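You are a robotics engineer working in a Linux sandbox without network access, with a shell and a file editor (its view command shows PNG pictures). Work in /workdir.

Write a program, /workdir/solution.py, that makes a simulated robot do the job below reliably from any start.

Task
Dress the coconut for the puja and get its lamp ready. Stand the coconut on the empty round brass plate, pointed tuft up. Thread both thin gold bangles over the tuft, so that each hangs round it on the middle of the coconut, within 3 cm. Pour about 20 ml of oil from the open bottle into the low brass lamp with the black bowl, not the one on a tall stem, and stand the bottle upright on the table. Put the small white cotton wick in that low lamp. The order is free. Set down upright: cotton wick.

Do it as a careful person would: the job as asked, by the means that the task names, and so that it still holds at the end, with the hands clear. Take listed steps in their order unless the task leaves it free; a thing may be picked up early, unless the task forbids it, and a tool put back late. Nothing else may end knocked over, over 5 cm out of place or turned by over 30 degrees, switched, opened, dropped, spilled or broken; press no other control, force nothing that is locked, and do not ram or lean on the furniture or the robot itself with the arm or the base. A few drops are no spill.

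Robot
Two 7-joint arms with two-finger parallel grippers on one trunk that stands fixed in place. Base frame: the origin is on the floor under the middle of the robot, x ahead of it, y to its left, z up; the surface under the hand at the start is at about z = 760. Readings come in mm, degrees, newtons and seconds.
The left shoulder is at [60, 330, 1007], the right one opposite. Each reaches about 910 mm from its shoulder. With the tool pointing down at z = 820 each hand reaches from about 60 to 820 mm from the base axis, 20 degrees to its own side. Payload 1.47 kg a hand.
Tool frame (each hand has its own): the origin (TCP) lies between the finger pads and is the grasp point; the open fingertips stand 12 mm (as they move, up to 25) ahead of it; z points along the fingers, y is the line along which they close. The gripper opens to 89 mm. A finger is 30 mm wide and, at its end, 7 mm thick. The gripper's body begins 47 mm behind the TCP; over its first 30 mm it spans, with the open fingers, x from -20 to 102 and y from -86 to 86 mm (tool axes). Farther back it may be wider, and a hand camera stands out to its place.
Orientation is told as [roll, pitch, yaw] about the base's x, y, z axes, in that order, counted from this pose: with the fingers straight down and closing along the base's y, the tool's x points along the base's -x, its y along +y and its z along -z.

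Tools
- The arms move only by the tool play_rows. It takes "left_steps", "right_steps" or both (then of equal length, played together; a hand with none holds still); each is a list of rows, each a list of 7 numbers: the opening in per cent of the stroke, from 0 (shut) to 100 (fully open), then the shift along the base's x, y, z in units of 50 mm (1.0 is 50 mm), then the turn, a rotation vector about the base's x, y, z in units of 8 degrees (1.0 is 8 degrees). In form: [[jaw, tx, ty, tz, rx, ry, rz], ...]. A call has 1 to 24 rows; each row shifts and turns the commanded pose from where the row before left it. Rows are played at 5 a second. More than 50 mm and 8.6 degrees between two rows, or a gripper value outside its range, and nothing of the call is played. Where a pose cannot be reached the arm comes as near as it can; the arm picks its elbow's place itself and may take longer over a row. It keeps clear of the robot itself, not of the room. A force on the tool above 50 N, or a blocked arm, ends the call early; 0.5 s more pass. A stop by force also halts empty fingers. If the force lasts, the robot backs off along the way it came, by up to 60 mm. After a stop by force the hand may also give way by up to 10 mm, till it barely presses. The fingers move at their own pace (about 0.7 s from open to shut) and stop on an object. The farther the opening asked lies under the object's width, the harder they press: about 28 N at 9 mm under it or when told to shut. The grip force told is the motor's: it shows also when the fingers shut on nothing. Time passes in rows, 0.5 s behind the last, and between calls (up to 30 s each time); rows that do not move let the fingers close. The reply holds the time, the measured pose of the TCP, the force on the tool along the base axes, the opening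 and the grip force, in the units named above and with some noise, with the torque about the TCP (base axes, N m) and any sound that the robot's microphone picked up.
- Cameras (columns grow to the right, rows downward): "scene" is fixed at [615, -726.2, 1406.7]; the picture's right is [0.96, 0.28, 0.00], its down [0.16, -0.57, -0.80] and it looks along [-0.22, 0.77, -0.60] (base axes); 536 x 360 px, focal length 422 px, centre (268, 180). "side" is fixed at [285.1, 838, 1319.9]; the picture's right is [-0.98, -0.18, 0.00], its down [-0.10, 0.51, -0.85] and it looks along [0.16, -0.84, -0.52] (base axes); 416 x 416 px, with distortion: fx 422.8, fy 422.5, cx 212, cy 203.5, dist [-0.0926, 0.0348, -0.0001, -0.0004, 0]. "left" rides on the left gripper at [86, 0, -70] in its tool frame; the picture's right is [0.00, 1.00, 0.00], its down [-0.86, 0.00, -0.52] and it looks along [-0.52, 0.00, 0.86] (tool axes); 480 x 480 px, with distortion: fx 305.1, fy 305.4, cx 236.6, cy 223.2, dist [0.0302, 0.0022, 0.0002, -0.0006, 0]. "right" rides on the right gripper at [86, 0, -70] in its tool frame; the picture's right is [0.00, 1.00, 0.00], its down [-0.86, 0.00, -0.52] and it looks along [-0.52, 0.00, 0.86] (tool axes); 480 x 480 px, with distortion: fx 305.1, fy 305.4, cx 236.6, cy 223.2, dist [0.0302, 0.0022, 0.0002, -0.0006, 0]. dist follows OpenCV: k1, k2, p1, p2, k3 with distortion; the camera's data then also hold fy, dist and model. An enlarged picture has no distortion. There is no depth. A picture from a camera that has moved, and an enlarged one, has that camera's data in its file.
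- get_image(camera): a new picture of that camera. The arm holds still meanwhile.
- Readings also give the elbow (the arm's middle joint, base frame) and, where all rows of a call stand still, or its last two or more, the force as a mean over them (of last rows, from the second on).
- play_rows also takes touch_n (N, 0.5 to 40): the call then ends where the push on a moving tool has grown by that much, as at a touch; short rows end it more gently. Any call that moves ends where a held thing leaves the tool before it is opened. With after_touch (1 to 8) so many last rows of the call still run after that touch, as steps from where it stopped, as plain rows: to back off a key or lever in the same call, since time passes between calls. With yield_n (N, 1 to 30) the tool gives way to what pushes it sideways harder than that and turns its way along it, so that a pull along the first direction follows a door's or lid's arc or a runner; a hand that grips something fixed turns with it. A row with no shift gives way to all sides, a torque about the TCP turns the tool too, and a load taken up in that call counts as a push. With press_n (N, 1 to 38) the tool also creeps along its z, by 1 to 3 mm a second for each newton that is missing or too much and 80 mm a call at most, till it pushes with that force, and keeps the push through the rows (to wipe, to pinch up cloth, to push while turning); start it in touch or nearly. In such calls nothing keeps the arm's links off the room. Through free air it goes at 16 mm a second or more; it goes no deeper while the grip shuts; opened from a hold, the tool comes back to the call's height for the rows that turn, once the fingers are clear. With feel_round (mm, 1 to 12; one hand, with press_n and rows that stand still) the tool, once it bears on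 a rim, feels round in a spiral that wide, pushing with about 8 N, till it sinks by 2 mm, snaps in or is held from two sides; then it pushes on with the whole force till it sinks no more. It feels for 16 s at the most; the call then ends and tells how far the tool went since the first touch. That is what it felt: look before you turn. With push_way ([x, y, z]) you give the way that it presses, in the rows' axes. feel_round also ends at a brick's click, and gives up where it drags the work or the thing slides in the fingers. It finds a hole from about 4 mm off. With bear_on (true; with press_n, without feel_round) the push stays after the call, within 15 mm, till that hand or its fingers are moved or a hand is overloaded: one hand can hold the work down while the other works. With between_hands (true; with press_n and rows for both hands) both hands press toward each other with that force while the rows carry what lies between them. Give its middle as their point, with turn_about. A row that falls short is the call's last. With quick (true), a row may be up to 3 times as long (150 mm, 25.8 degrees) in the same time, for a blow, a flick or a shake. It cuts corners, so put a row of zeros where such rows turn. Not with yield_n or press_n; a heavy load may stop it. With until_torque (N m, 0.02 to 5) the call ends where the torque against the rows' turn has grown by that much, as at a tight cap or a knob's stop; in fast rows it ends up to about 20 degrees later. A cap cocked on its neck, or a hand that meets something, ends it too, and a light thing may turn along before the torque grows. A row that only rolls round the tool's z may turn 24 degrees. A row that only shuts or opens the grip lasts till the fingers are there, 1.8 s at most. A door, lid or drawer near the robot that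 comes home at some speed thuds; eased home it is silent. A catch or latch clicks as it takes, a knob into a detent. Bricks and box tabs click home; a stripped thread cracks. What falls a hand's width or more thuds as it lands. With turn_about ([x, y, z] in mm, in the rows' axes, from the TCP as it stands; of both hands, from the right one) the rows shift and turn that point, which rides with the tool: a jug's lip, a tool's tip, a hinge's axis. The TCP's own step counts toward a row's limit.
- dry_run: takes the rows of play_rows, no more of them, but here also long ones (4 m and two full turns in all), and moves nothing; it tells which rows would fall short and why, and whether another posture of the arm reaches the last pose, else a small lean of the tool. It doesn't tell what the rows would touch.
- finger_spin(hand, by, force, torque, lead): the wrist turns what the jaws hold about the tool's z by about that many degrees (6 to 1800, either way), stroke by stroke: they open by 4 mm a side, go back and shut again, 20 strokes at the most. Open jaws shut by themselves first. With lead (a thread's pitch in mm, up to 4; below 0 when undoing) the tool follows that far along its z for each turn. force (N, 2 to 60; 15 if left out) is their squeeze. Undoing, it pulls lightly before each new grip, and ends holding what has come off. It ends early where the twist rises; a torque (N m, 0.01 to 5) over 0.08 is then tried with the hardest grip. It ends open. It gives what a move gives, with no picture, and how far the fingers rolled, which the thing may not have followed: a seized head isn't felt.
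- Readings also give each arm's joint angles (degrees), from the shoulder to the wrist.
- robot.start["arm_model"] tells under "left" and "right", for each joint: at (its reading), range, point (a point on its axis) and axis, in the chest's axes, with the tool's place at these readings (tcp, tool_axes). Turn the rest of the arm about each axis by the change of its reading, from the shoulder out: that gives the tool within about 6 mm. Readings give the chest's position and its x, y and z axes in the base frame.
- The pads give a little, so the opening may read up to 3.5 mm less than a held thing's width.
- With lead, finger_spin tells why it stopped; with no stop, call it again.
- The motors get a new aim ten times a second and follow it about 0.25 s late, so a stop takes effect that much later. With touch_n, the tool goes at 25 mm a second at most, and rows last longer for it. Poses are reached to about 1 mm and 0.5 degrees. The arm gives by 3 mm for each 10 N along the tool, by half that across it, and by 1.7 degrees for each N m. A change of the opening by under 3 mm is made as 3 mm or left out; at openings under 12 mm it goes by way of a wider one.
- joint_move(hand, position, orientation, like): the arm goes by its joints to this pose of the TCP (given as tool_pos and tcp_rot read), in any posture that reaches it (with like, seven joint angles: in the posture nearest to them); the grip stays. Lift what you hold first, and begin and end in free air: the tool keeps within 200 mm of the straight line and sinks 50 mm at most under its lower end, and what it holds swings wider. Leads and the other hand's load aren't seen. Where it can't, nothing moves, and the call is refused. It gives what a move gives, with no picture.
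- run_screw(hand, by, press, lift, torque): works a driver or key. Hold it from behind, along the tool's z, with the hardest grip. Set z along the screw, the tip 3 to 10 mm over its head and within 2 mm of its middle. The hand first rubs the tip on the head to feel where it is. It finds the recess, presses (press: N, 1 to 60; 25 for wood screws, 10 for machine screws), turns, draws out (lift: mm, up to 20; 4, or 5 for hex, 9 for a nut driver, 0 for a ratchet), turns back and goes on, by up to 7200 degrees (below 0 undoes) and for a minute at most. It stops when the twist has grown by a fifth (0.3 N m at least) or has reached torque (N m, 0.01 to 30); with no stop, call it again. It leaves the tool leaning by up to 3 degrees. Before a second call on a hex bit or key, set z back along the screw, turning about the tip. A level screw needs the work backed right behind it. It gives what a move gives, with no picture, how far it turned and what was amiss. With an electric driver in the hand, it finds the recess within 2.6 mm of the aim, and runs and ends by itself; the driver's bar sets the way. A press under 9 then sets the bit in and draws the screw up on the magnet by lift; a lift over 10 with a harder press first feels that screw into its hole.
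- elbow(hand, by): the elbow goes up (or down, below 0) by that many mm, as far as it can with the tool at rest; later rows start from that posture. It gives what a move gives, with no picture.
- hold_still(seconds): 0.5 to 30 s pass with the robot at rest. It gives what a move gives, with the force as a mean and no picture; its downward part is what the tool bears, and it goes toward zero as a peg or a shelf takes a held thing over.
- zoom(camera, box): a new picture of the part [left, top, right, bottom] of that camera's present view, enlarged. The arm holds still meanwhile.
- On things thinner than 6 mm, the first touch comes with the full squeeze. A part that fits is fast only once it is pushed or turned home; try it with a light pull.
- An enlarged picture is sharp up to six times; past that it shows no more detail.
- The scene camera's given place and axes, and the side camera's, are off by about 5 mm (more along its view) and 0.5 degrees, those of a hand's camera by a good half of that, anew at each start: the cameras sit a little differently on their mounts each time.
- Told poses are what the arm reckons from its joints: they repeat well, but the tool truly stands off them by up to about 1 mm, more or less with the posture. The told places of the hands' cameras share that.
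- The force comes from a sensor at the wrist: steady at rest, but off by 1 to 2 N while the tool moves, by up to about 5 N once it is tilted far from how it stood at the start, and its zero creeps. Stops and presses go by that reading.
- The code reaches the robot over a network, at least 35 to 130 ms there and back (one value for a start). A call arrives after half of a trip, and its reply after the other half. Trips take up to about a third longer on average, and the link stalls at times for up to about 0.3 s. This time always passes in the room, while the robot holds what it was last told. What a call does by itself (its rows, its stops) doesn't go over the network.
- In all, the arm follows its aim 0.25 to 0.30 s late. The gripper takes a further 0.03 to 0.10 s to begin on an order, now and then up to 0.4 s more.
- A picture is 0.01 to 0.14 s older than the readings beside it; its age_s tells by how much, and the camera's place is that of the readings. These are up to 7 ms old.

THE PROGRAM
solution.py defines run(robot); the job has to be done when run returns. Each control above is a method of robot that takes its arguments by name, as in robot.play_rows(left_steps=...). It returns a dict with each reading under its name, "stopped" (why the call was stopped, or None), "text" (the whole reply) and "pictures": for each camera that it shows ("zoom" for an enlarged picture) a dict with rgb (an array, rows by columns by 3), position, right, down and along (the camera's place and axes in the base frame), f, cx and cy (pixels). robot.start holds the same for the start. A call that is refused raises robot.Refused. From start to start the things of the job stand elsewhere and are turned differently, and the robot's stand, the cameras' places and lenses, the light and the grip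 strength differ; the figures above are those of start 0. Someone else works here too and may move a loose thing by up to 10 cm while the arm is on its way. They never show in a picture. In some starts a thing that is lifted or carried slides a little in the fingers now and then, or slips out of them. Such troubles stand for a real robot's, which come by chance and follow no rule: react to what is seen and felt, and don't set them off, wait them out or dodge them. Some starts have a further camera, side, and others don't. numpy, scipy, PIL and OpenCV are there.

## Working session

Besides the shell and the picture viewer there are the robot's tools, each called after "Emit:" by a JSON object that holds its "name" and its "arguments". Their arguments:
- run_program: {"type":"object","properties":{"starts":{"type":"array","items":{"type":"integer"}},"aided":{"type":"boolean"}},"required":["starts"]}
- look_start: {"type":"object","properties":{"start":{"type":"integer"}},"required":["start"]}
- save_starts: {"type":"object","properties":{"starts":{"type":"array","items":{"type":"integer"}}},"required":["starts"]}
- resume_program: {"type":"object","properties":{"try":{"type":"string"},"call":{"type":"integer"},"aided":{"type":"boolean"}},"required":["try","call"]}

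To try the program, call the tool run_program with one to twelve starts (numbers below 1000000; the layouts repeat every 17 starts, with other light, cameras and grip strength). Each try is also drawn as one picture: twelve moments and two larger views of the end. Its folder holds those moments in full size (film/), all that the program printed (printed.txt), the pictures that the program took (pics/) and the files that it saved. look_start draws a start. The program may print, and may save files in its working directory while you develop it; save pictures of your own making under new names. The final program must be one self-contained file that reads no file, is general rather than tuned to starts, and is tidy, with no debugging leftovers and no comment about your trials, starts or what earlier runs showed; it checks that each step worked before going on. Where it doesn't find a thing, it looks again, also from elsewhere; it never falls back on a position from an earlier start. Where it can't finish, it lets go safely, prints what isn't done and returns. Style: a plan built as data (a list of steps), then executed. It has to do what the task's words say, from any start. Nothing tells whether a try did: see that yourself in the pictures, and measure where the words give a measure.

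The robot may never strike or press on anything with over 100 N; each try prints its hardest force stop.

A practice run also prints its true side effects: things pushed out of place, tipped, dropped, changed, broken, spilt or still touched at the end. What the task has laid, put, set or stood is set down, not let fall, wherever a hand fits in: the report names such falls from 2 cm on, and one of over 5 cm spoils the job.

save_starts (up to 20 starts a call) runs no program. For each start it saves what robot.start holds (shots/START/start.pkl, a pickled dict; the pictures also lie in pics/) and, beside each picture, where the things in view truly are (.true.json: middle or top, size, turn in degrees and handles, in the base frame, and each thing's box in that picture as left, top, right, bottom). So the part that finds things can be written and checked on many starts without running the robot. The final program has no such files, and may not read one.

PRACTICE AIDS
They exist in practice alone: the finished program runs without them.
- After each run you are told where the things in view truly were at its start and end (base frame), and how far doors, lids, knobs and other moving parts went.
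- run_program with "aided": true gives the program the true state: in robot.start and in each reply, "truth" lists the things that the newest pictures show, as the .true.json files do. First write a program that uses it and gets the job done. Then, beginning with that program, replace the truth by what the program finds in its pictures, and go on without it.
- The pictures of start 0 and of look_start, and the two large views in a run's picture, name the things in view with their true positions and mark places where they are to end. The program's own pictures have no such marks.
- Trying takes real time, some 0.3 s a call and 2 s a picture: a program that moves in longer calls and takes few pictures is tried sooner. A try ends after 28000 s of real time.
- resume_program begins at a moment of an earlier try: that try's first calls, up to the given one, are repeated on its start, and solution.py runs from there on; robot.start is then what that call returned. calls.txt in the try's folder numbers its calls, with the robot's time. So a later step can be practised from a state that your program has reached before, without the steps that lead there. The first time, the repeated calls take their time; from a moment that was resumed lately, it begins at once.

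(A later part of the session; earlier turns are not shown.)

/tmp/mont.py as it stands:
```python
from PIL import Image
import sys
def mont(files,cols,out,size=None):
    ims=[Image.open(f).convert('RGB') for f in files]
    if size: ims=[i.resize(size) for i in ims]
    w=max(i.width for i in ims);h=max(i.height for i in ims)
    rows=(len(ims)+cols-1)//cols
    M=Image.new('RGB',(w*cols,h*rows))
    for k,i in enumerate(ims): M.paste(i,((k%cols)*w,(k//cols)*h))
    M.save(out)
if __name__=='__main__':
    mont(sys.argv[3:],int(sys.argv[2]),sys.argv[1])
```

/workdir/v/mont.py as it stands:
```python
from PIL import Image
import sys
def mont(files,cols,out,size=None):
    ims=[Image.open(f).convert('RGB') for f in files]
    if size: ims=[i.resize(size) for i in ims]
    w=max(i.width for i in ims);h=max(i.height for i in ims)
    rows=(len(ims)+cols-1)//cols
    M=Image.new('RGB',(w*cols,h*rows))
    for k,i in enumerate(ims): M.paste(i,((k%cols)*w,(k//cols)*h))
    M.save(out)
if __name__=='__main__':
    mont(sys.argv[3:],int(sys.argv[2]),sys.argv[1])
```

View /workdir/v/a.png

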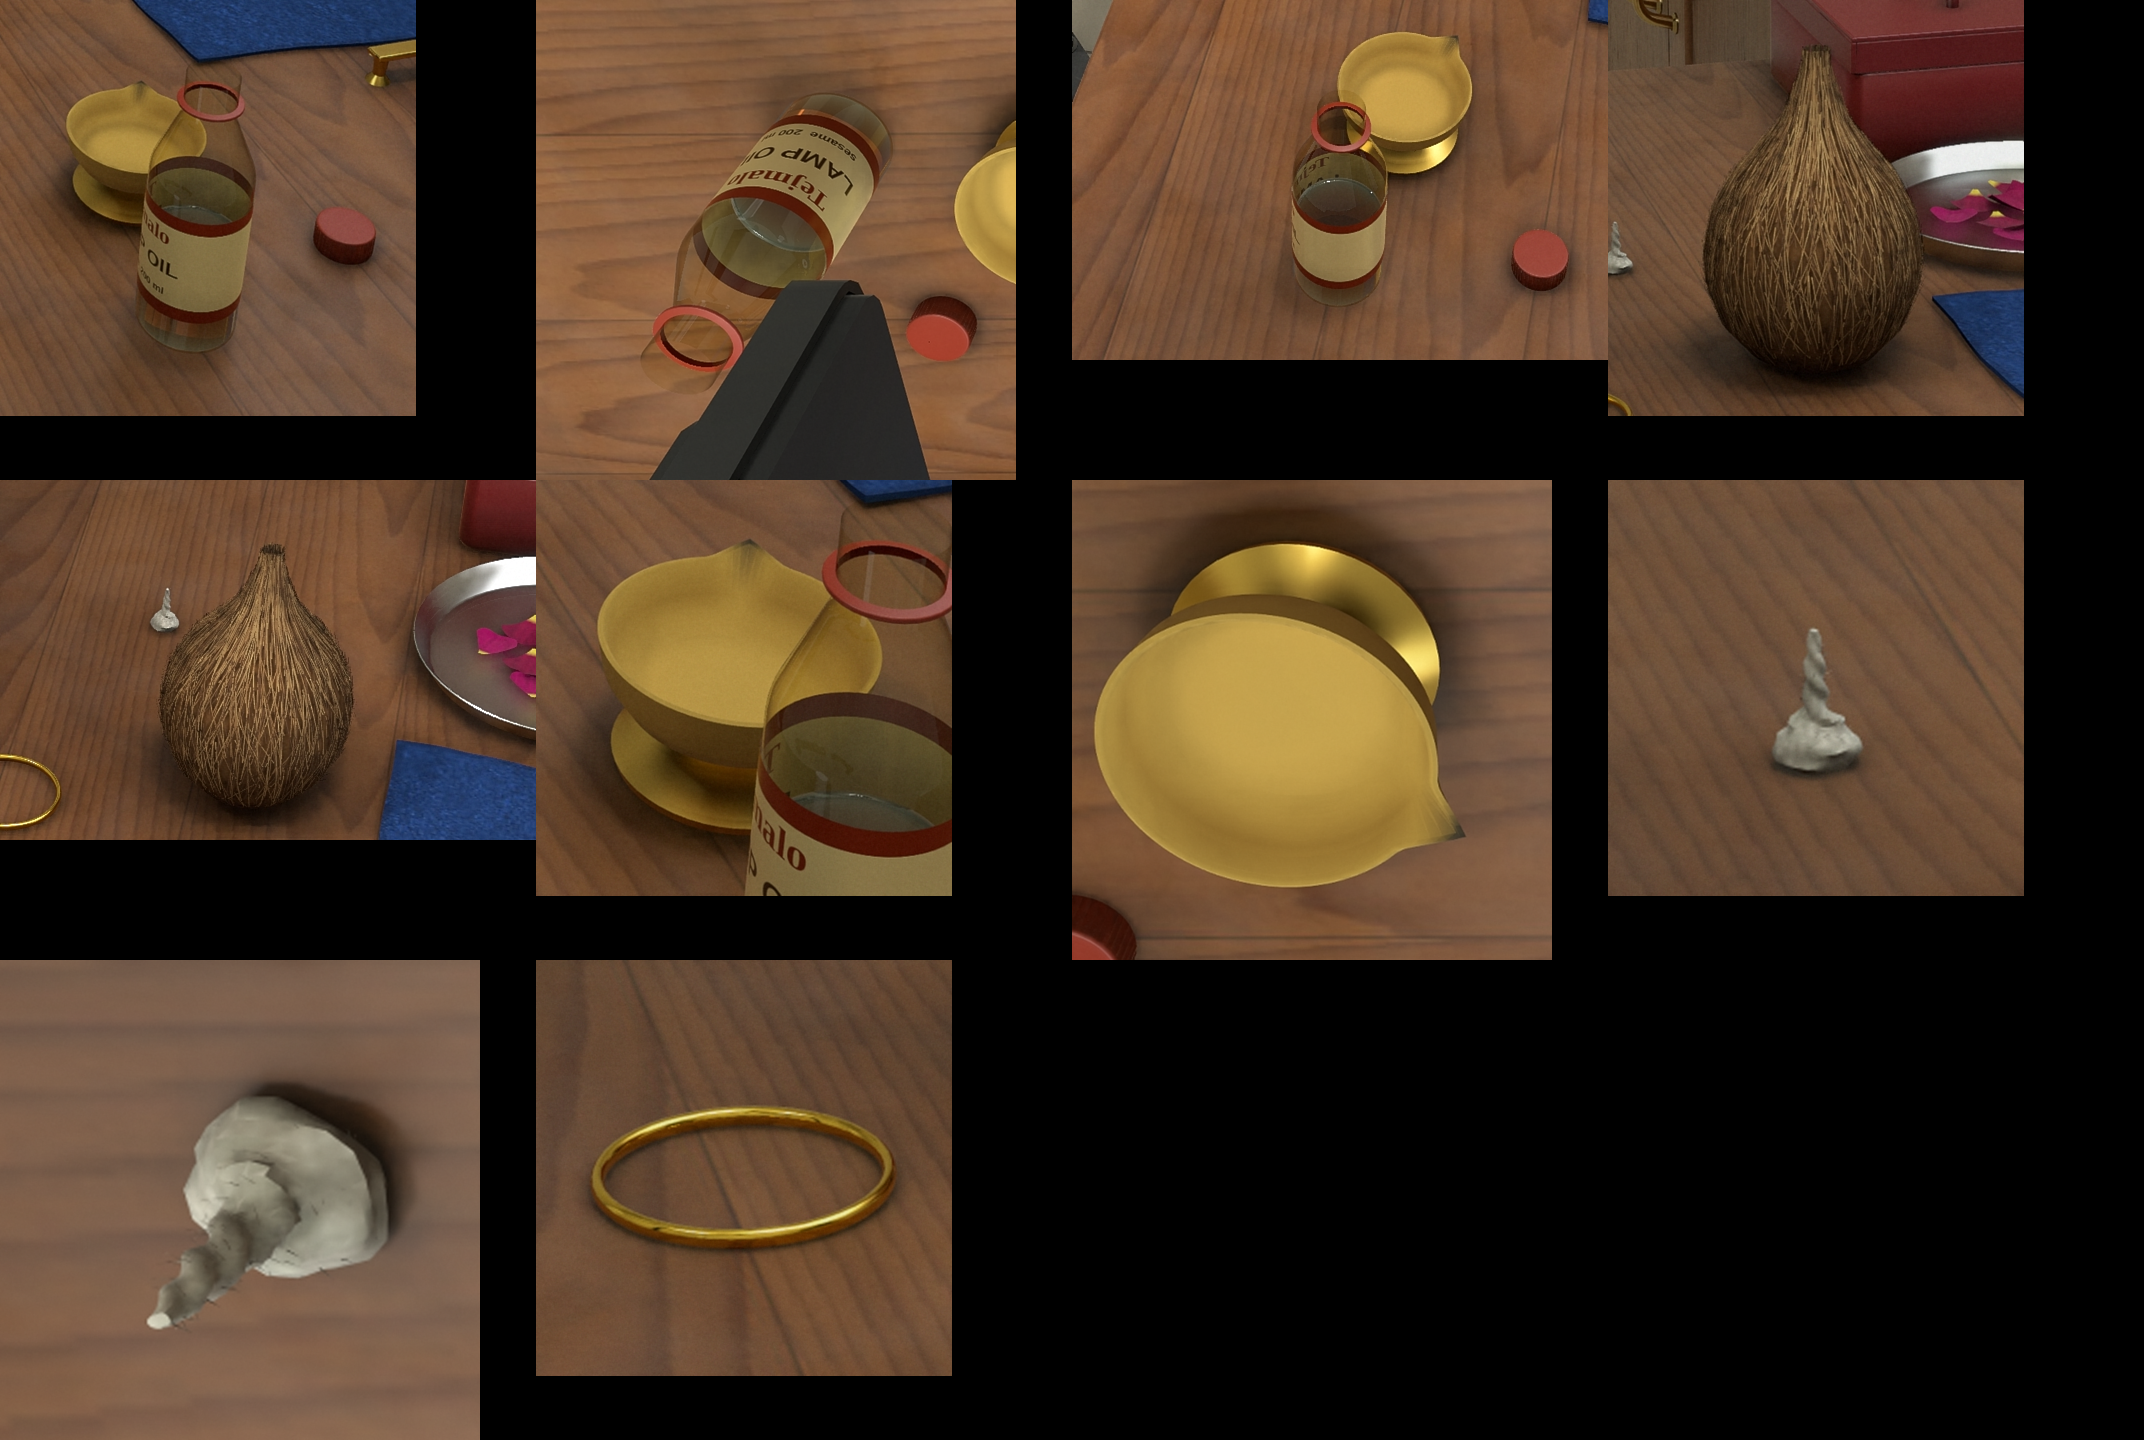

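```bash
cd /workdir; cat > lib.py <<'E'
import numpy as np, math
from scipy.spatial.transform import Rotation as Rot
R0=np.diag([-1.,1,-1])
def rpy(r=0,p=0,y=0): return Rot.from_euler('xyz',[r,p,y],degrees=True).as_matrix()@R0
def rot(axis,deg): 
    a=np.array(axis,float); return Rot.from_rotvec(a/np.linalg.norm(a)*math.radians(deg)).as_matrix()
def proj(p,X):
    d=np.array(X,float)-p['position']
    x,y,z=d@p['right'],d@p['down'],d@p['along']
    return p['cx']+p['f']*x/z,p['cy']+p['f']*y/z,z
class Bot:
    def __init__(s,robot):
        s.r=robot; s.st=dict(robot.start); s.jaw={h:min(100,s.st[h+'_width']/0.889) for h in('left','right')}
        s.truth=robot.start.get('truth')
    def up(s,r):
        s.st.update({k:v for k,v in r.items() if k not in('pictures',)}); return r
    def pos(s,h): return np.array(s.st[h+'_tool_pos'])
    def R(s,h): return rpy(*s.st[h+'_tcp_rot'])
    def rows(s,h,way,jaw=None,v=40,w=7):
        p,R=s.pos(h),s.R(h); out=[]
        if jaw is not None: s.jaw[h]=jaw
        for q,Q in way:
            q=p if q is None else np.array(q,float); Q=R if Q is None else Q
            rv=np.degrees(Rot.from_matrix(Q@R.T).as_rotvec())
            n=max(1,math.ceil(max(np.linalg.norm(q-p)/v,np.linalg.norm(rv)/w)))
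            out+=[[s.jaw[h],*map(float,(q-p)/n/50),*map(float,rv/n/8)]]*n
            p,R=q,Q
        return out
    def play(s,h,rows,**k):
        for i in range(0,len(rows),24):
            r=s.up(s.r.play_rows(**{h+'_steps':rows[i:i+24]},**k))
            if r['stopped']: 
                print('   stopped:',r['stopped']); break
            if 'short' in r['text']: print('   SHORT',[l for l in r['text'].split('\n') if 'short' in l])
        return r
    def go(s,h,p=None,R=None,jaw=None,v=40,w=7,**k):
        return s.play(h,s.rows(h,[(p,R)],jaw,v,w),**k)
    def grip(s,h,jaw,n=1):
        s.jaw[h]=jaw; return s.play(h,[[jaw,0,0,0,0,0,0]]*n)
    def show(s,h,tag=''):
        t=s.st; print(tag,'t',t['t'],t[h+'_tool_pos'],t[h+'_tcp_rot'],'F',t[h+'_wrist_force'],'T',t[h+'_wrist_torque'],'w',t[h+'_width'],'g',t[h+'_grasp_force'])
    def weigh(s,h,sec=2):
        r=s.up(s.r.hold_still(seconds=sec)); return np.array(r[h+'_mean force'])
    def pic(s,c):
        r=s.r.get_image(camera=c); s.last=r
        if r.get('truth'): s.truth=r['truth']
        return r['pictures'][c]
    def cam(s,c):
        if c in('left','right'):
            R=s.R(c); p=s.pos(c)
            return dict(position=p+R@[86,0,-70],right=R@[0,1,0],down=R@[-.8554,0,-.518],along=R@[-.518,0,.8554],f=305.1,cx=236.6,cy=223.2,W=480,H=480)
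        d=dict(s.r.start['pictures'][c]) if c in s.r.start.get('pictures',{}) else None
        d['H'],d['W']=d['rgb'].shape[:2]; return d
    def zoom(s,c,X,mm):
        p=s.cam(c); u,v,z=proj(p,X); h=min(mm*p['f']/z,p['H']/2-1)
        u=np.clip(u,h,p['W']-h); v=np.clip(v,h,p['H']-h)
        return s.r.zoom(camera=c,box=[float(u-h),float(v-h),float(u+h),float(v+h)])['pictures']['zoom']
    def thing(s,name,side=None):
        L=[t for t in s.r.start['truth'] if t['name']==name]
        if side: L=sorted(L,key=lambda t:t['centre'][1]*(-1 if side=='left' else 1))
        return np.array(L[0].get('centre',L[0].get('top')),float)
E
cat > solution.py <<'E'
import sys; sys.path.insert(0,'/workdir')
from lib import *
def run(robot):
    b=Bot(robot)
    h='right'
    for i in range(3):
        print(b.st['t'],b.weigh('left',5),b.st['right_mean force'])
    b.go(h,[440,-330,900],rpy()); b.show(h)
    for jaw in (100,90,80,70,55,30,15,0):
        b.go(h,[440,-330,795],rpy(),jaw=jaw); b.grip(h,jaw,3); b.show(h,'pre')
        r=b.go(h,[440,-330,760],v=2,touch_n=2); b.show(h,'touch %d'%jaw)
        print(b.weigh(h,1),b.pos(h))
        b.go(h,[440,-330,800])
    print(r['text'])
    b.go(h,[440,-330,1000],rpy(),jaw=60)
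    b.go(h,[440,-100,1000],rpy())
    b.go('left',[440,200,1000],rpy(-59,0,-90-0)@np.eye(3) if 0 else rot([0,0,1],-90)@rpy(0,-59,0))
    b.show('left'); b.pic('left')
    b.go(h,None,rpy(0,0,90)); b.pic('left');  b.pic('right')
    b.go(h,[440,-100,900]); b.pic('left')
    for i in range(10):
        print(b.st['t'],b.weigh('left',10),b.st['right_mean force'])
E
cat > v/last.sh <<'E'
ls -d /workdir/runs/* | tail -1
E
```

```text
(no output)
```

Emit:
{"name": "run_program", "arguments": {"starts": [0], "aided": true}}

```text
start 0: the program ran to its end; ended at 192 s after 63 calls; force stops 0; side effects: none; picture: runs/003_start0/film.png
truly, at the start (base frame, mm): coconut middle [473.0, 178.0, 838.0], turned 100.0 degrees; brass flower plate middle [545.0, -20.0, 769.0], turned -90.0 degrees; gold bangle middle [525.0, 370.0, 762.0], turned 53.0 degrees; gold bangle middle [485.0, -191.0, 762.0], turned 9.0 degrees; lamp oil bottle middle [647.0, -316.0, 834.0], turned -137.0 degrees; low brass lamp middle [584.0, -200.0, 781.0], turned -90.0 degrees; puja table top [770.0, 0.0, 760.0], turned -90.0 degrees; cotton wick middle [547.0, 286.0, 774.0], turned 120.0 degrees; kubera lamp top [590.0, -200.0, 782.0], turned -90.0 degrees; oil bottle cap middle [650.0, -420.0, 767.0], turned -90.0 degrees
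truly, at the end (base frame, mm): coconut middle [473.0, 178.0, 838.0], turned 100.0 degrees; brass flower plate middle [545.0, -20.0, 769.0], turned -90.0 degrees; gold bangle middle [525.0, 370.0, 762.0], turned 53.0 degrees; gold bangle middle [485.0, -191.0, 762.0], turned 9.0 degrees; lamp oil bottle middle [647.0, -316.0, 834.0], turned -137.0 degrees; low brass lamp middle [584.0, -200.0, 781.0], turned -90.0 degrees; puja table top [770.0, 0.0, 760.0], turned -90.0 degrees; cotton wick middle [547.0, 286.0, 774.0], turned 120.0 degrees; kubera lamp top [590.0, -200.0, 782.0], turned -90.0 degrees; rubber key tag middle [761.0, -3.0, 783.0], turned to -0.0 degrees (shut 0.0, open 100.0); rose petal middle [699.0, 347.0, 766.0], turned 66.0 degrees; large split ring middle [776.0, -18.0, 769.0], turned to -0.0 degrees (shut 0.0, open 110.0); rose petal middle [727.0, 310.0, 766.0], turned 96.0 degrees; rose petal middle [723.0, 335.0, 766.0], turned -100.0 degrees; dimple key middle [783.0, 18.0, 768.0], turned -5.0 degrees; rose petal middle [721.0, 369.0, 766.0], turned -108.0 degrees
truly, parts that move: rubber key tag turns from 0 (shut) to 100 (open) degrees: -0 at the start, -0 to -0 on the way, -0 at the end; large split ring turns from 0 (shut) to 110 (open) degrees: -0 at the start, -0 to -0 on the way, -0 at the end; medallion turns from 0 (shut) to 100 (open) degrees: 0 at the start, 0 to 0 on the way, 0 at the end
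1, -0.1] F [-0.4, -0.2, 0.9] T [-0.02, 0.02, 0.0] w 12.8 g 0.1
[ 0.03  0.17 -0.05] [ 440.2 -330.3  785.1]
pre t 70.9 [439.9, -329.8, 795.2] [-0.1, 0.1, -0.1] F [0.1, 0.0, 0.1] T [-0.01, 0.02, 0.0] w 0.0 g 21.9
   stopped: stopped in row 7 (right hand): the force on the tool changed by as much as was asked; the commanded pose now lies on the row's line, as far along as the tool got
touch 0 t 72.9 [440.0, -329.9, 784.6] [-0.1, 0.1, -0.1] F [0.3, 0.2, 0.0] T [-0.03, 0.03, 0.0] w 0.0 g 22.6
[ 0.1   0.21 -0.02] [ 440.1 -329.9  784.7]
t: 72.9
left_tool_pos: [455.1, 224.0, 1148.6]
left_tcp_rot: [-0.1, -0.1, 0.1]
left_wrist_force: [-0.3, 0.1, 0.0]
left_wrist_torque: [-0.01, -0.05, 0.01]
left_width: 88.8
left_grasp_force: 0.2
left_joint angles: [99.0, -32.6, -58.2, 97.5, -27.7, 99.8, -139.7]
left_elbow: [125.1, 456.1, 1268.9]
right_tool_pos: [440.0, -329.9, 784.6]
right_tcp_rot: [-0.1, 0.1, -0.1]
right_wrist_force: [0.3, 0.2, 0.0]
right_wrist_torque: [-0.03, 0.03, 0.0]
right_width: 0.0
right_grasp_force: 22.6
right_joint angles: [95.1, -37.1, -98.3, 143.1, -55.6, 46.5, -140.0]
right_elbow: [128.0, -506.9, 1236.1]
right joints allow a turn about the tool's z of: [350.0, -40.0]
chest position: [-0.1, 0.1, 1006.8]
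chest axes: [[1.0, 0.0, 0.0], [0.0, 1.0, 0.0], [0.0, 0.0, 1.0]]
stopped in row 7 (right hand): the force on the tool changed by as much as was asked; the commanded pose now lies on the row's line, as far along as the tool got
   SHORT ['left hand out of reach, approached as far as the arm can: row 11 (row 11: joint 2, 7 at its end (1 is at the shoulder); short by 5.0 mm and 3.0 degrees)']
 t 81.6 [444.4, 206.2, 1044.5] [-14.1, -42.4, -54.8] F [-0.5, -0.2, -0.7] T [-0.03, -0.13, 0.1] w 88.8 g 0.0
   SHORT ['right hand out of reach, approached as far as the arm can: row 13 (row 13: joint 7 at its end (1 is at the shoulder); short by 0.0 mm and 7.0 degrees)']
   SHORT ['right hand out of reach, approached as far as the arm can: row 1 (row 1: joint 7 at its end (1 is at the shoulder); short by 21.0 mm and 0.0 degrees)']
85.9 [-0.88 -0.47 -0.35] [0.03, 0.25, -0.11]
96.6 [-0.96 -0.49 -0.38] [0.09, 0.29, -0.11]
107.1 [-0.96 -0.55 -0.36] [0.14, 0.32, -0.09]
117.7 [-0.97 -0.58 -0.34] [0.16, 0.42, 0.0]
128.3 [-0.96 -0.63 -0.33] [0.14, 0.47, 0.05]
138.8 [-1.   -0.6  -0.34] [0.05, 0.42, 0.08]
149.4 [-1.   -0.59 -0.37] [0.11, 0.41, 0.16]
160.0 [-0.94 -0.61 -0.3 ] [0.11, 0.46, 0.25]
170.6 [-1.   -0.65 -0.22] [0.07, 0.49, 0.26]
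181.2 [-1.09 -0.65 -0.19] [0.07, 0.52, 0.26]
```

```bash
cd $(sh /workdir/v/last.sh); grep -v stopped printed.txt | head -28 | cut -c1-170; ls pics | grep png; python3 /tmp/mont.py /workdir/v/a.png 3 $(ls pics/*left.png | tail -3) film/0{1,4,8}*
```

```text
0.0 [ 0.02 -0.07  0.05] [-0.03, 0.02, 0.0]
5.6 [-0.01 -0.05  0.08] [-0.03, 0.06, 0.02]
11.2 [-0.08 -0.02  0.09] [-0.03, 0.06, 0.03]
 t 18.6 [440.0, -329.4, 899.5] [-0.1, 0.1, 0.1] F [0.0, 0.4, 0.3] T [-0.03, -0.01, 0.0] w 88.8 g 0.0
pre t 20.9 [440.1, -330.2, 795.3] [0.0, 0.0, -0.1] F [0.0, 0.2, 0.0] T [-0.04, 0.0, 0.0] w 88.8 g 0.1
touch 100 t 24.1 [440.2, -330.3, 772.1] [-0.1, 0.0, -0.1] F [0.0, 0.2, 0.3] T [-0.08, -0.01, 0.0] w 88.8 g 0.0
[0.03 0.07 0.25] [ 440.2 -330.2  772.1]
pre t 28.9 [441.1, -329.7, 794.7] [0.0, -0.1, -0.1] F [0.0, 0.1, -0.2] T [-0.02, 0.0, 0.0] w 80.0 g 0.1
touch 90 t 31.9 [439.6, -328.9, 775.6] [-0.1, -0.1, -0.1] F [-0.3, 0.3, 1.0] T [-0.06, -0.03, -0.02] w 80.0 g 0.1
[-0.1   0.23  0.36] [ 439.7 -330.1  775.8]
pre t 36.7 [440.2, -330.0, 795.3] [0.0, -0.1, -0.1] F [0.0, 0.0, 0.2] T [-0.02, -0.01, 0.0] w 70.8 g 0.0
touch 80 t 39.4 [440.2, -329.9, 778.6] [-0.1, -0.1, -0.1] F [0.0, -0.1, 0.6] T [-0.04, 0.0, 0.0] w 70.8 g 0.1
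[ 0.06 -0.21  0.45] [ 440.2 -329.7  778.6]
pre t 43.7 [440.7, -330.0, 795.0] [-0.1, 0.2, 0.0] F [0.1, 0.0, 0.0] T [-0.01, 0.01, 0.0] w 62.0 g 0.1
touch 70 t 46.2 [440.7, -329.9, 780.5] [-0.1, 0.2, 0.0] F [0.0, 0.1, 0.4] T [-0.03, 0.01, 0.0] w 62.0 g 0.1
[0.07 0.08 0.22] [ 440.7 -329.9  780.5]
pre t 51.0 [440.0, -330.3, 794.3] [0.4, 0.3, -0.1] F [0.2, 0.1, -0.1] T [-0.03, 0.03, 0.0] w 48.8 g 0.1
touch 55 t 53.0 [439.9, -330.2, 783.2] [0.3, 0.3, -0.1] F [0.2, 0.2, 0.0] T [-0.03, 0.03, 0.01] w 48.8 g 0.1
[ 0.18  0.17 -0.09] [ 440.  -330.2  783.3]
pre t 57.8 [440.9, -329.7, 795.2] [0.0, -0.3, 0.4] F [-0.2, 0.2, -0.5] T [-0.04, -0.02, 0.0] w 26.8 g 0.0
touch 30 t 59.8 [441.1, -329.8, 785.0] [0.0, -0.3, 0.4] F [0.3, 0.1, 0.6] T [-0.06, 0.06, 0.0] w 26.8 g 0.4
[ 0.26 -0.08  0.29] [ 441.1 -329.7  785. ]
pre t 64.1 [440.4, -330.1, 795.2] [-0.1, 0.1, -0.1] F [0.3, 0.0, -0.1] T [-0.02, 0.04, 0.0] w 12.8 g 0.2
touch 15 t 66.2 [440.1, -330.2, 785.1] [-0.1, 0.1, -0.1] F [-0.4, -0.2, 0.9] T [-0.02, 0.02, 0.0] w 12.8 g 0.1
[ 0.03  0.17 -0.05] [ 440.2 -330.3  785.1]
pre t 70.9 [439.9, -329.8, 795.2] [-0.1, 0.1, -0.1] F [0.1, 0.0, 0.1] T [-0.01, 0.02, 0.0] w 0.0 g 21.9
touch 0 t 72.9 [440.0, -329.9, 784.6] [-0.1, 0.1, -0.1] F [0.3, 0.2, 0.0] T [-0.03, 0.03, 0.0] w 0.0 g 22.6
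[ 0.1   0.21 -0.02] [ 440.1 -329.9  784.7]
000_left.png
000_right.png
000_scene.png
000_side.png
060_left.png
063_left.png
064_right.png
066_left.png
```

View /workdir/v/a.png

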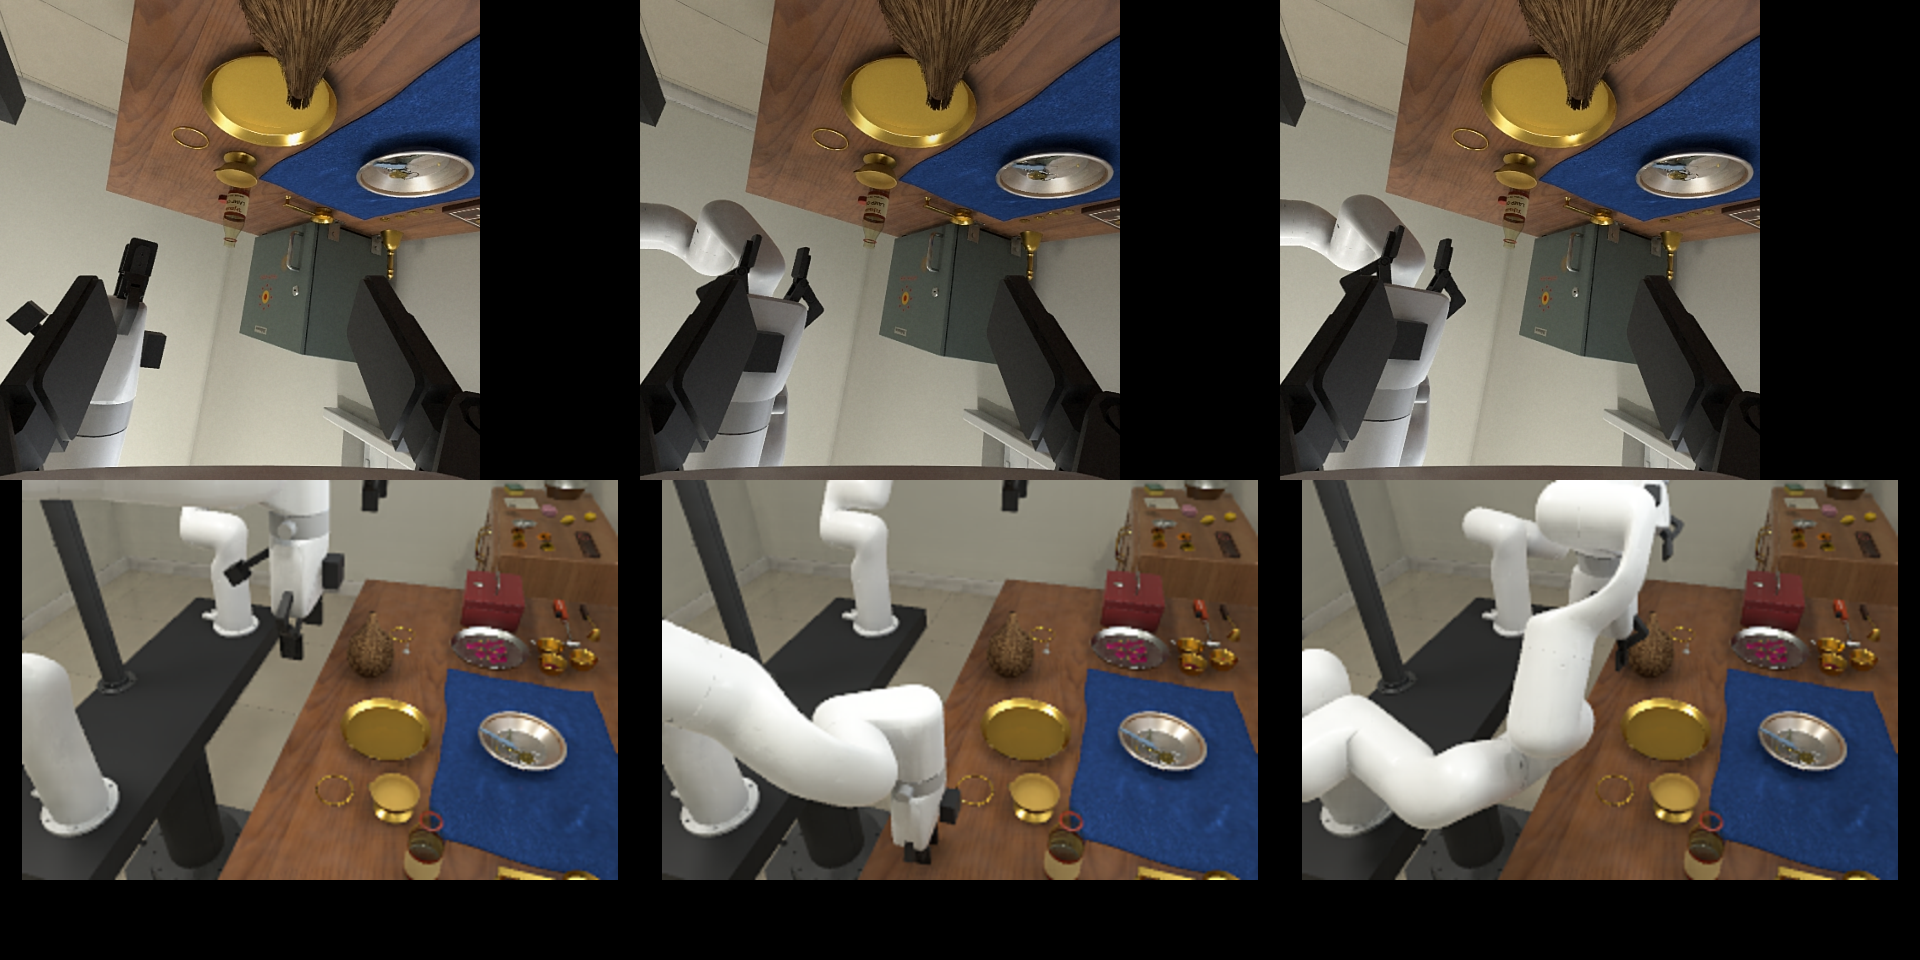

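```bash
cd /workdir; cat >> lib.py <<'E'
UP=np.array([0,0,1.])
def hd(psi): return np.array([math.cos(math.radians(psi)),math.sin(math.radians(psi)),0])
def ori(psi,tilt=0):
    h=hd(psi); c,s=math.cos(math.radians(tilt)),math.sin(math.radians(tilt))
    x=c*h+s*UP; z=s*h-c*UP
    return np.column_stack([x,np.cross(z,x),z])
SH={'left':np.array([60,330,1007.]),'right':np.array([60,-330,1007.])}
def az(h,p): return math.degrees(math.atan2(p[1]-SH[h][1],p[0]-SH[h][0]))
def cur(b,h):
    R=b.R(h); y=R[:,1]; psi=math.degrees(math.atan2(y[0],-y[1]))
    hh=hd(psi); tilt=math.degrees(math.atan2(R[:,2]@hh,-R[2,2]))
    j7=b.st[h+'_joint angles'][6]; est=az(h,b.pos(h))+(j7 if h=='left' else -j7)
    psi+=360*round((est-psi)/360)
    return psi,tilt
def mv(b,h,p=None,psi=None,tilt=None,jaw=None,v=40,w=7,**k):
    p0=b.pos(h); a0,t0=cur(b,h)
    p=p0 if p is None else np.array(p,float); psi=a0 if psi is None else psi; tilt=t0 if tilt is None else tilt
    n=max(1,math.ceil(max(np.linalg.norm(p-p0)/v,math.hypot(psi-a0,tilt-t0)/w)))
    way=[(p0+(p-p0)*i/n,ori(a0+(psi-a0)*i/n,t0+(tilt-t0)*i/n)) for i in range(1,n+1)]
    return b.play(h,b.rows(h,way,jaw,49,8.5),**k)
def ahead(w): return float(np.interp(w,[0,13,27,49,62,71,80,89],[24.7,25.1,25,23.1,20.5,18.6,15.6,12]))
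E
cat > solution.py <<'E'
import sys; sys.path.insert(0,'/workdir')
from lib import *
def run(robot):
    b=Bot(robot); h='right'
    B=b.thing('lamp oil bottle'); L=b.thing('kubera lamp')
    psi=az(h,B); T=65; zg=832
    G=np.array([B[0],B[1],zg])-hd(psi)*5
    mv(b,h,[500,-330,1050],psi,31); b.show(h); b.pic(h); b.zoom(h,B,90); b.zoom(h,L,55)
    mv(b,h,G-hd(psi)*110+UP*40,psi,T); b.show(h); b.pic(h); print(b.st[h+'_joint angles'])
    mv(b,h,G-hd(psi)*130+UP*0,psi,T+10); b.pic(h);  b.zoom(h,B,90)
    mv(b,h,G-hd(psi)*60+UP*10,psi,T)
    mv(b,h,G,v=20); b.show(h); b.pic(h)
    w0=b.weigh(h,2)
    b.grip(h,0); b.show(h,'grip'); b.pic(h)
    mv(b,h,G+UP*15,v=10); print(b.weigh(h,2)-w0); b.show(h,'lift'); b.pic(h)
    s=908-zg
    def tcp(th,lip):
        c,n=math.cos(math.radians(th)),math.sin(math.radians(th))
        ax=n*hd(psi)+c*UP; nn=c*hd(psi)-n*UP
        return lip-s*ax-(13+5)*nn
    def lip(th): return np.array([L[0],L[1],np.interp(th,[0,40,60,75,90],[935,880,848,832,826])])-hd(psi)*np.interp(th,[0,40,60],[60,20,8])
    mv(b,h,G+UP*60,v=20); mv(b,h,tcp(0,lip(0))+UP*35,v=25)
    mv(b,'left',[520,40,1020],-90,66); b.pic('left')
    for th in (20,40,50,60,66,70,74,78,82,86):
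        mv(b,h,tcp(th,lip(th)),psi,T-th,v=15,w=3)
        f=b.weigh(h,2); b.show(h,'th %d %s'%(th,f))
        if th>=50: b.pic(h); b.zoom('left',L+UP*30,90)
    for th in (60,40,20):
        mv(b,h,tcp(th,lip(th)),psi,T-th,v=15,w=4); f=b.weigh(h,2); b.show(h,'th %d %s'%(th,f))
    mv(b,h,tcp(0,lip(0))+UP*35,psi,T,v=25)
    mv(b,h,G+UP*60,v=20);mv(b,h,G+UP*15,v=20); print(b.weigh(h,2)-w0)
    mv(b,h,G-UP*5,v=3,touch_n=2); b.show(h,'down'); b.grip(h,100); print(b.weigh(h,2)-w0)
    mv(b,h,G-hd(psi)*80+UP*30,v=20)
    mv(b,h,[500,-330,1050],psi,31); b.show(h); b.pic(h); b.zoom(h,B,90); b.zoom(h,L,55)
E
```

```text
(no output)
```

Emit:
{"name": "run_program", "arguments": {"starts": [0], "aided": true}}

```text
start 0: the program ran to its end; ended at 97 s after 77 calls; force stops 0; side effects: none; picture: runs/004_start0/film.png
truly, at the start (base frame, mm): coconut middle [473.0, 178.0, 838.0], turned 100.0 degrees; brass flower plate middle [545.0, -20.0, 769.0], turned -90.0 degrees; gold bangle middle [525.0, 370.0, 762.0], turned 53.0 degrees; gold bangle middle [485.0, -191.0, 762.0], turned 9.0 degrees; lamp oil bottle middle [647.0, -316.0, 834.0], turned -137.0 degrees; low brass lamp middle [584.0, -200.0, 781.0], turned -90.0 degrees; puja table top [770.0, 0.0, 760.0], turned -90.0 degrees; cotton wick middle [547.0, 286.0, 774.0], turned 120.0 degrees; kubera lamp top [590.0, -200.0, 782.0], turned -90.0 degrees; oil bottle cap middle [650.0, -420.0, 767.0], turned -90.0 degrees
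truly, at the end (base frame, mm): coconut middle [473.0, 178.0, 838.0], turned 100.0 degrees; brass flower plate middle [545.0, -20.0, 769.0], turned -90.0 degrees; gold bangle middle [525.0, 370.0, 762.0], turned 53.0 degrees; gold bangle middle [485.0, -191.0, 762.0], turned 9.0 degrees; lamp oil bottle middle [647.0, -316.0, 834.0], turned -134.0 degrees; low brass lamp middle [584.0, -200.0, 781.0], turned -90.0 degrees; puja table top [770.0, 0.0, 760.0], turned -90.0 degrees; cotton wick middle [547.0, 286.0, 774.0], turned 120.0 degrees; kubera lamp top [590.0, -200.0, 782.0], turned -90.0 degrees; oil bottle cap middle [650.0, -420.0, 767.0], turned -90.0 degrees; rubber key tag middle [761.0, -3.0, 783.0], turned to -0.0 degrees (shut 0.0, open 100.0); large split ring middle [776.0, -18.0, 769.0], turned to -0.0 degrees (shut 0.0, open 110.0); dimple key middle [783.0, 18.0, 768.0], turned -5.0 degrees; copper puja dish middle [800.0, 0.0, 778.0], turned -90.0 degrees; brass lever key middle [800.0, -21.0, 773.0], turned 72.0 degrees; medallion middle [811.0, -31.0, 769.0], turned to 0.0 degrees (shut 0.0, open 100.0)
truly, parts that move: locker door turns from 0 (shut) to 120 (open) degrees: 0 at the start, 0 to 0 on the way, 0 at the end; rubber key tag turns from 0 (shut) to 100 (open) degrees: -0 at the start, -0 to -0 on the way, -0 at the end; large split ring turns from 0 (shut) to 110 (open) degrees: -0 at the start, -0 to -0 on the way, -0 at the end; medallion turns from 0 (shut) to 100 (open) degrees: 0 at the start, 0 to 0 on the way, 0 at the end; small split ring turns from 0 (shut) to 80 (open) degrees: -0 at the start, -0 to -0 on the way, -0 at the end
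6.3, -69.3, -16.2]
 t 12.4 [640.9, -316.0, 830.8] [0.2, 65.4, -178.4] F [0.0, -0.3, 0.2] T [0.01, 0.03, 0.03] w 88.8 g 0.0
grip t 16.7 [641.2, -316.2, 832.0] [0.3, 65.1, -178.3] F [-0.1, -0.3, 0.3] T [0.02, 0.01, 0.02] w 48.5 g 27.4
[ 0.04  0.07 -0.99]
lift t 20.5 [641.9, -315.4, 846.2] [-0.8, 65.0, -179.3] F [-0.1, -0.2, -0.9] T [0.02, 0.0, 0.02] w 48.0 g 26.5
th 20 [ 0.13 -0.12 -0.84] t 32.0 [506.8, -201.8, 842.4] [0.1, 45.0, -178.7] F [0.4, -0.1, -0.7] T [0.0, 0.07, 0.01] w 48.0 g 26.4
th 40 [ 0.06  0.03 -0.89] t 36.7 [507.7, -201.6, 833.0] [-0.4, 25.1, -178.9] F [0.0, 0.0, -0.7] T [0.0, -0.01, 0.0] w 48.0 g 27.2
th 50 [ 0.15  0.07 -1.02] t 40.6 [505.7, -202.1, 829.2] [0.3, 15.1, -178.5] F [0.0, -0.1, -1.2] T [0.0, -0.02, 0.0] w 48.0 g 27.3
th 60 [ 0.15  0.05 -1.01] t 44.7 [508.1, -202.1, 825.2] [-0.1, 4.8, -178.5] F [0.0, 0.1, -1.1] T [-0.01, -0.03, 0.0] w 48.0 g 26.7
th 66 [ 0.04  0.1  -1.01] t 48.4 [504.6, -202.2, 827.4] [0.2, -1.1, -178.9] F [0.0, 0.3, -1.0] T [-0.04, -0.02, 0.0] w 48.0 g 26.6
th 70 [ 0.09  0.07 -1.18] t 52.1 [504.5, -201.9, 828.1] [-0.1, -4.8, -178.3] F [0.1, 0.2, -1.2] T [-0.03, 0.0, 0.0] w 48.0 g 26.6
th 74 [ 0.06  0.18 -1.22] t 55.7 [504.2, -202.0, 829.4] [-0.1, -8.9, -178.9] F [-0.1, 0.3, -1.1] T [-0.05, -0.02, 0.0] w 48.0 g 26.7
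th 78 [ 0.17  0.08 -1.26] t 59.4 [504.1, -202.7, 832.7] [0.1, -13.2, -178.5] F [-0.1, -0.1, -1.1] T [0.01, -0.03, -0.01] w 48.0 g 27.5
th 82 [ 0.1   0.14 -1.2 ] t 63.2 [504.3, -202.2, 836.5] [-0.2, -17.0, -178.7] F [0.1, 0.3, -1.3] T [-0.05, 0.02, 0.01] w 48.0 g 26.6
th 86 [ 0.2   0.13 -1.2 ] t 66.9 [504.8, -201.8, 840.7] [0.2, -20.9, -178.8] F [0.2, 0.0, -1.0] T [-0.01, 0.02, 0.01] w 48.0 g 26.6
th 60 [ 0.06  0.22 -0.96] t 71.6 [507.3, -201.4, 825.0] [0.0, 5.1, -178.7] F [0.1, 0.1, -1.0] T [-0.02, -0.01, 0.0] w 48.0 g 27.3
th 40 [ 0.07  0.11 -0.96] t 75.7 [507.2, -201.9, 833.7] [0.0, 25.0, -178.5] F [0.0, 0.1, -0.9] T [-0.01, -0.03, -0.01] w 48.0 g 26.7
th 20 [ 0.16  0.01 -0.94] t 80.0 [506.6, -201.5, 842.1] [0.0, 44.8, -178.6] F [0.2, 0.0, -1.2] T [0.0, 0.0, 0.0] w 48.0 g 26.9
[ 0.01  0.11 -1.01]
   stopped: stopped in row 6 (right hand): the force on the tool changed by as much as was asked; the commanded pose now lies on the row's line, as far along as the tool got
down t 89.0 [641.9, -315.8, 836.8] [0.9, 64.9, -177.9] F [-0.4, -0.1, 0.3] T [0.01, 0.02, 0.01] w 48.0 g 27.0
[ 0.08  0.04 -0.13]
 t 96.8 [500.4, -330.0, 1049.1] [-0.4, 30.8, -178.7] F [0.0, 0.0, 0.3] T [-0.01, 0.02, -0.02] w 88.8 g 0.0
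```

```bash
cd $(sh /workdir/v/last.sh); ls pics | grep png | tr '\n' ' '; L=($(ls pics/*.png | tail -n +5)); python3 /tmp/mont.py /workdir/v/a.png 4 ${L[@]:1:2} ${L[@]:4:2} ${L[@]:8:2} ${L[@]: -2:2} ${L[@]: -9:1} ${L[@]: -7:1} ${L[@]: -5:2}
```

```text
000_left.png 000_right.png 000_scene.png 000_side.png 004_right.png 005_zoom.png 006_zoom.png 008_right.png 010_right.png 011_zoom.png 015_right.png 019_right.png 022_right.png 027_left.png 036_right.png 037_zoom.png 041_right.png 042_zoom.png 046_right.png 047_zoom.png 050_right.png 051_zoom.png 055_right.png 056_zoom.png 059_right.png 060_zoom.png 064_right.png 065_zoom.png 068_right.png 069_zoom.png 090_right.png 091_zoom.png 092_zoom.png 
```

View /workdir/v/a.png

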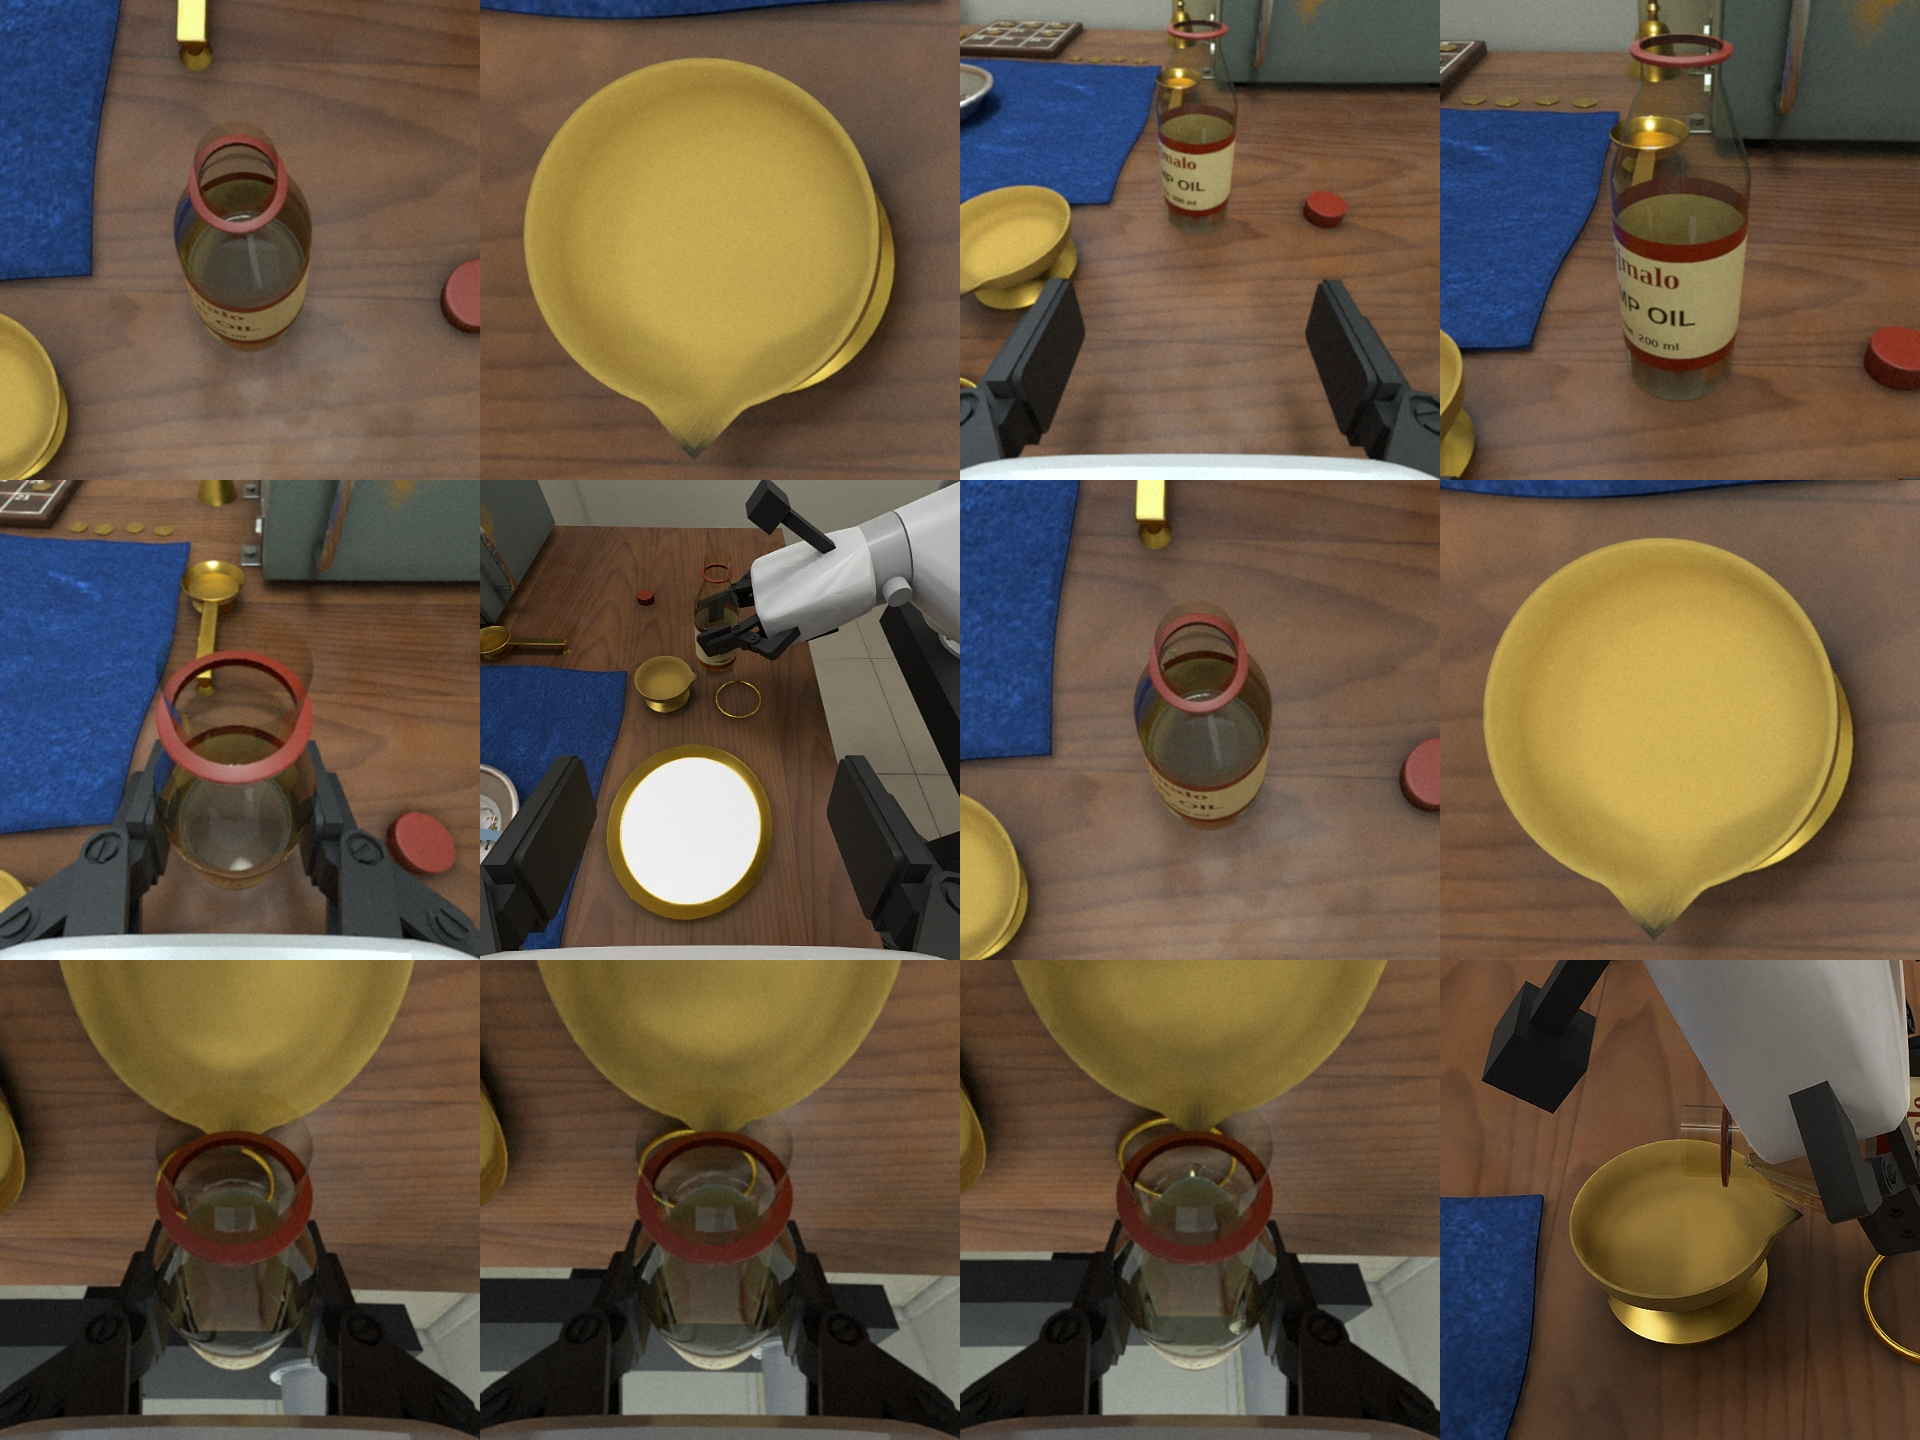

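```bash
cd /workdir; python3 - <<'E'
s=open('solution.py').read()
a=s.index("    mv(b,'left',[520"); z=s.index("    for th in (60,40,20)")
s=s[:a]+'''    mv(b,'left',[520,40,1020],-90,66)
    mv(b,h,[500,-200,1000]); mv(b,'left',[500,30,960],-90,100); 
    b.zoom('left',b.pos(h),90); b.zoom('left',b.pos(h)+UP*45,45);b.zoom('left',b.pos(h)-UP*40,45)
    mv(b,'left',[600,-20,1000],-90,60)
    mv(b,h,tcp(0,lip(0))+UP*35,v=25)
    for th in (20,40,60,74,84,86,87,88,89,90,91,92,93,94):
        mv(b,h,tcp(th,lip(th)),psi,T-th,v=15,w=3)
        if th>=84:
            b.zoom('left',L+UP*25,55)
            f=b.weigh(h,4); b.show(h,'th %d %s'%(th,f)); b.pic(h); b.zoom('left',L+UP*25,55)
'''+s[z:]
s=s.replace("; b.pic(h); b.zoom(h,B,90); b.zoom(h,L,55)\n    mv(b,h,G-hd","\n    mv(b,h,G-hd").replace("b.pic(h);  b.zoom(h,B,90)","")
open('solution.py','w').write(s)
E
```

```text
(no output)
```

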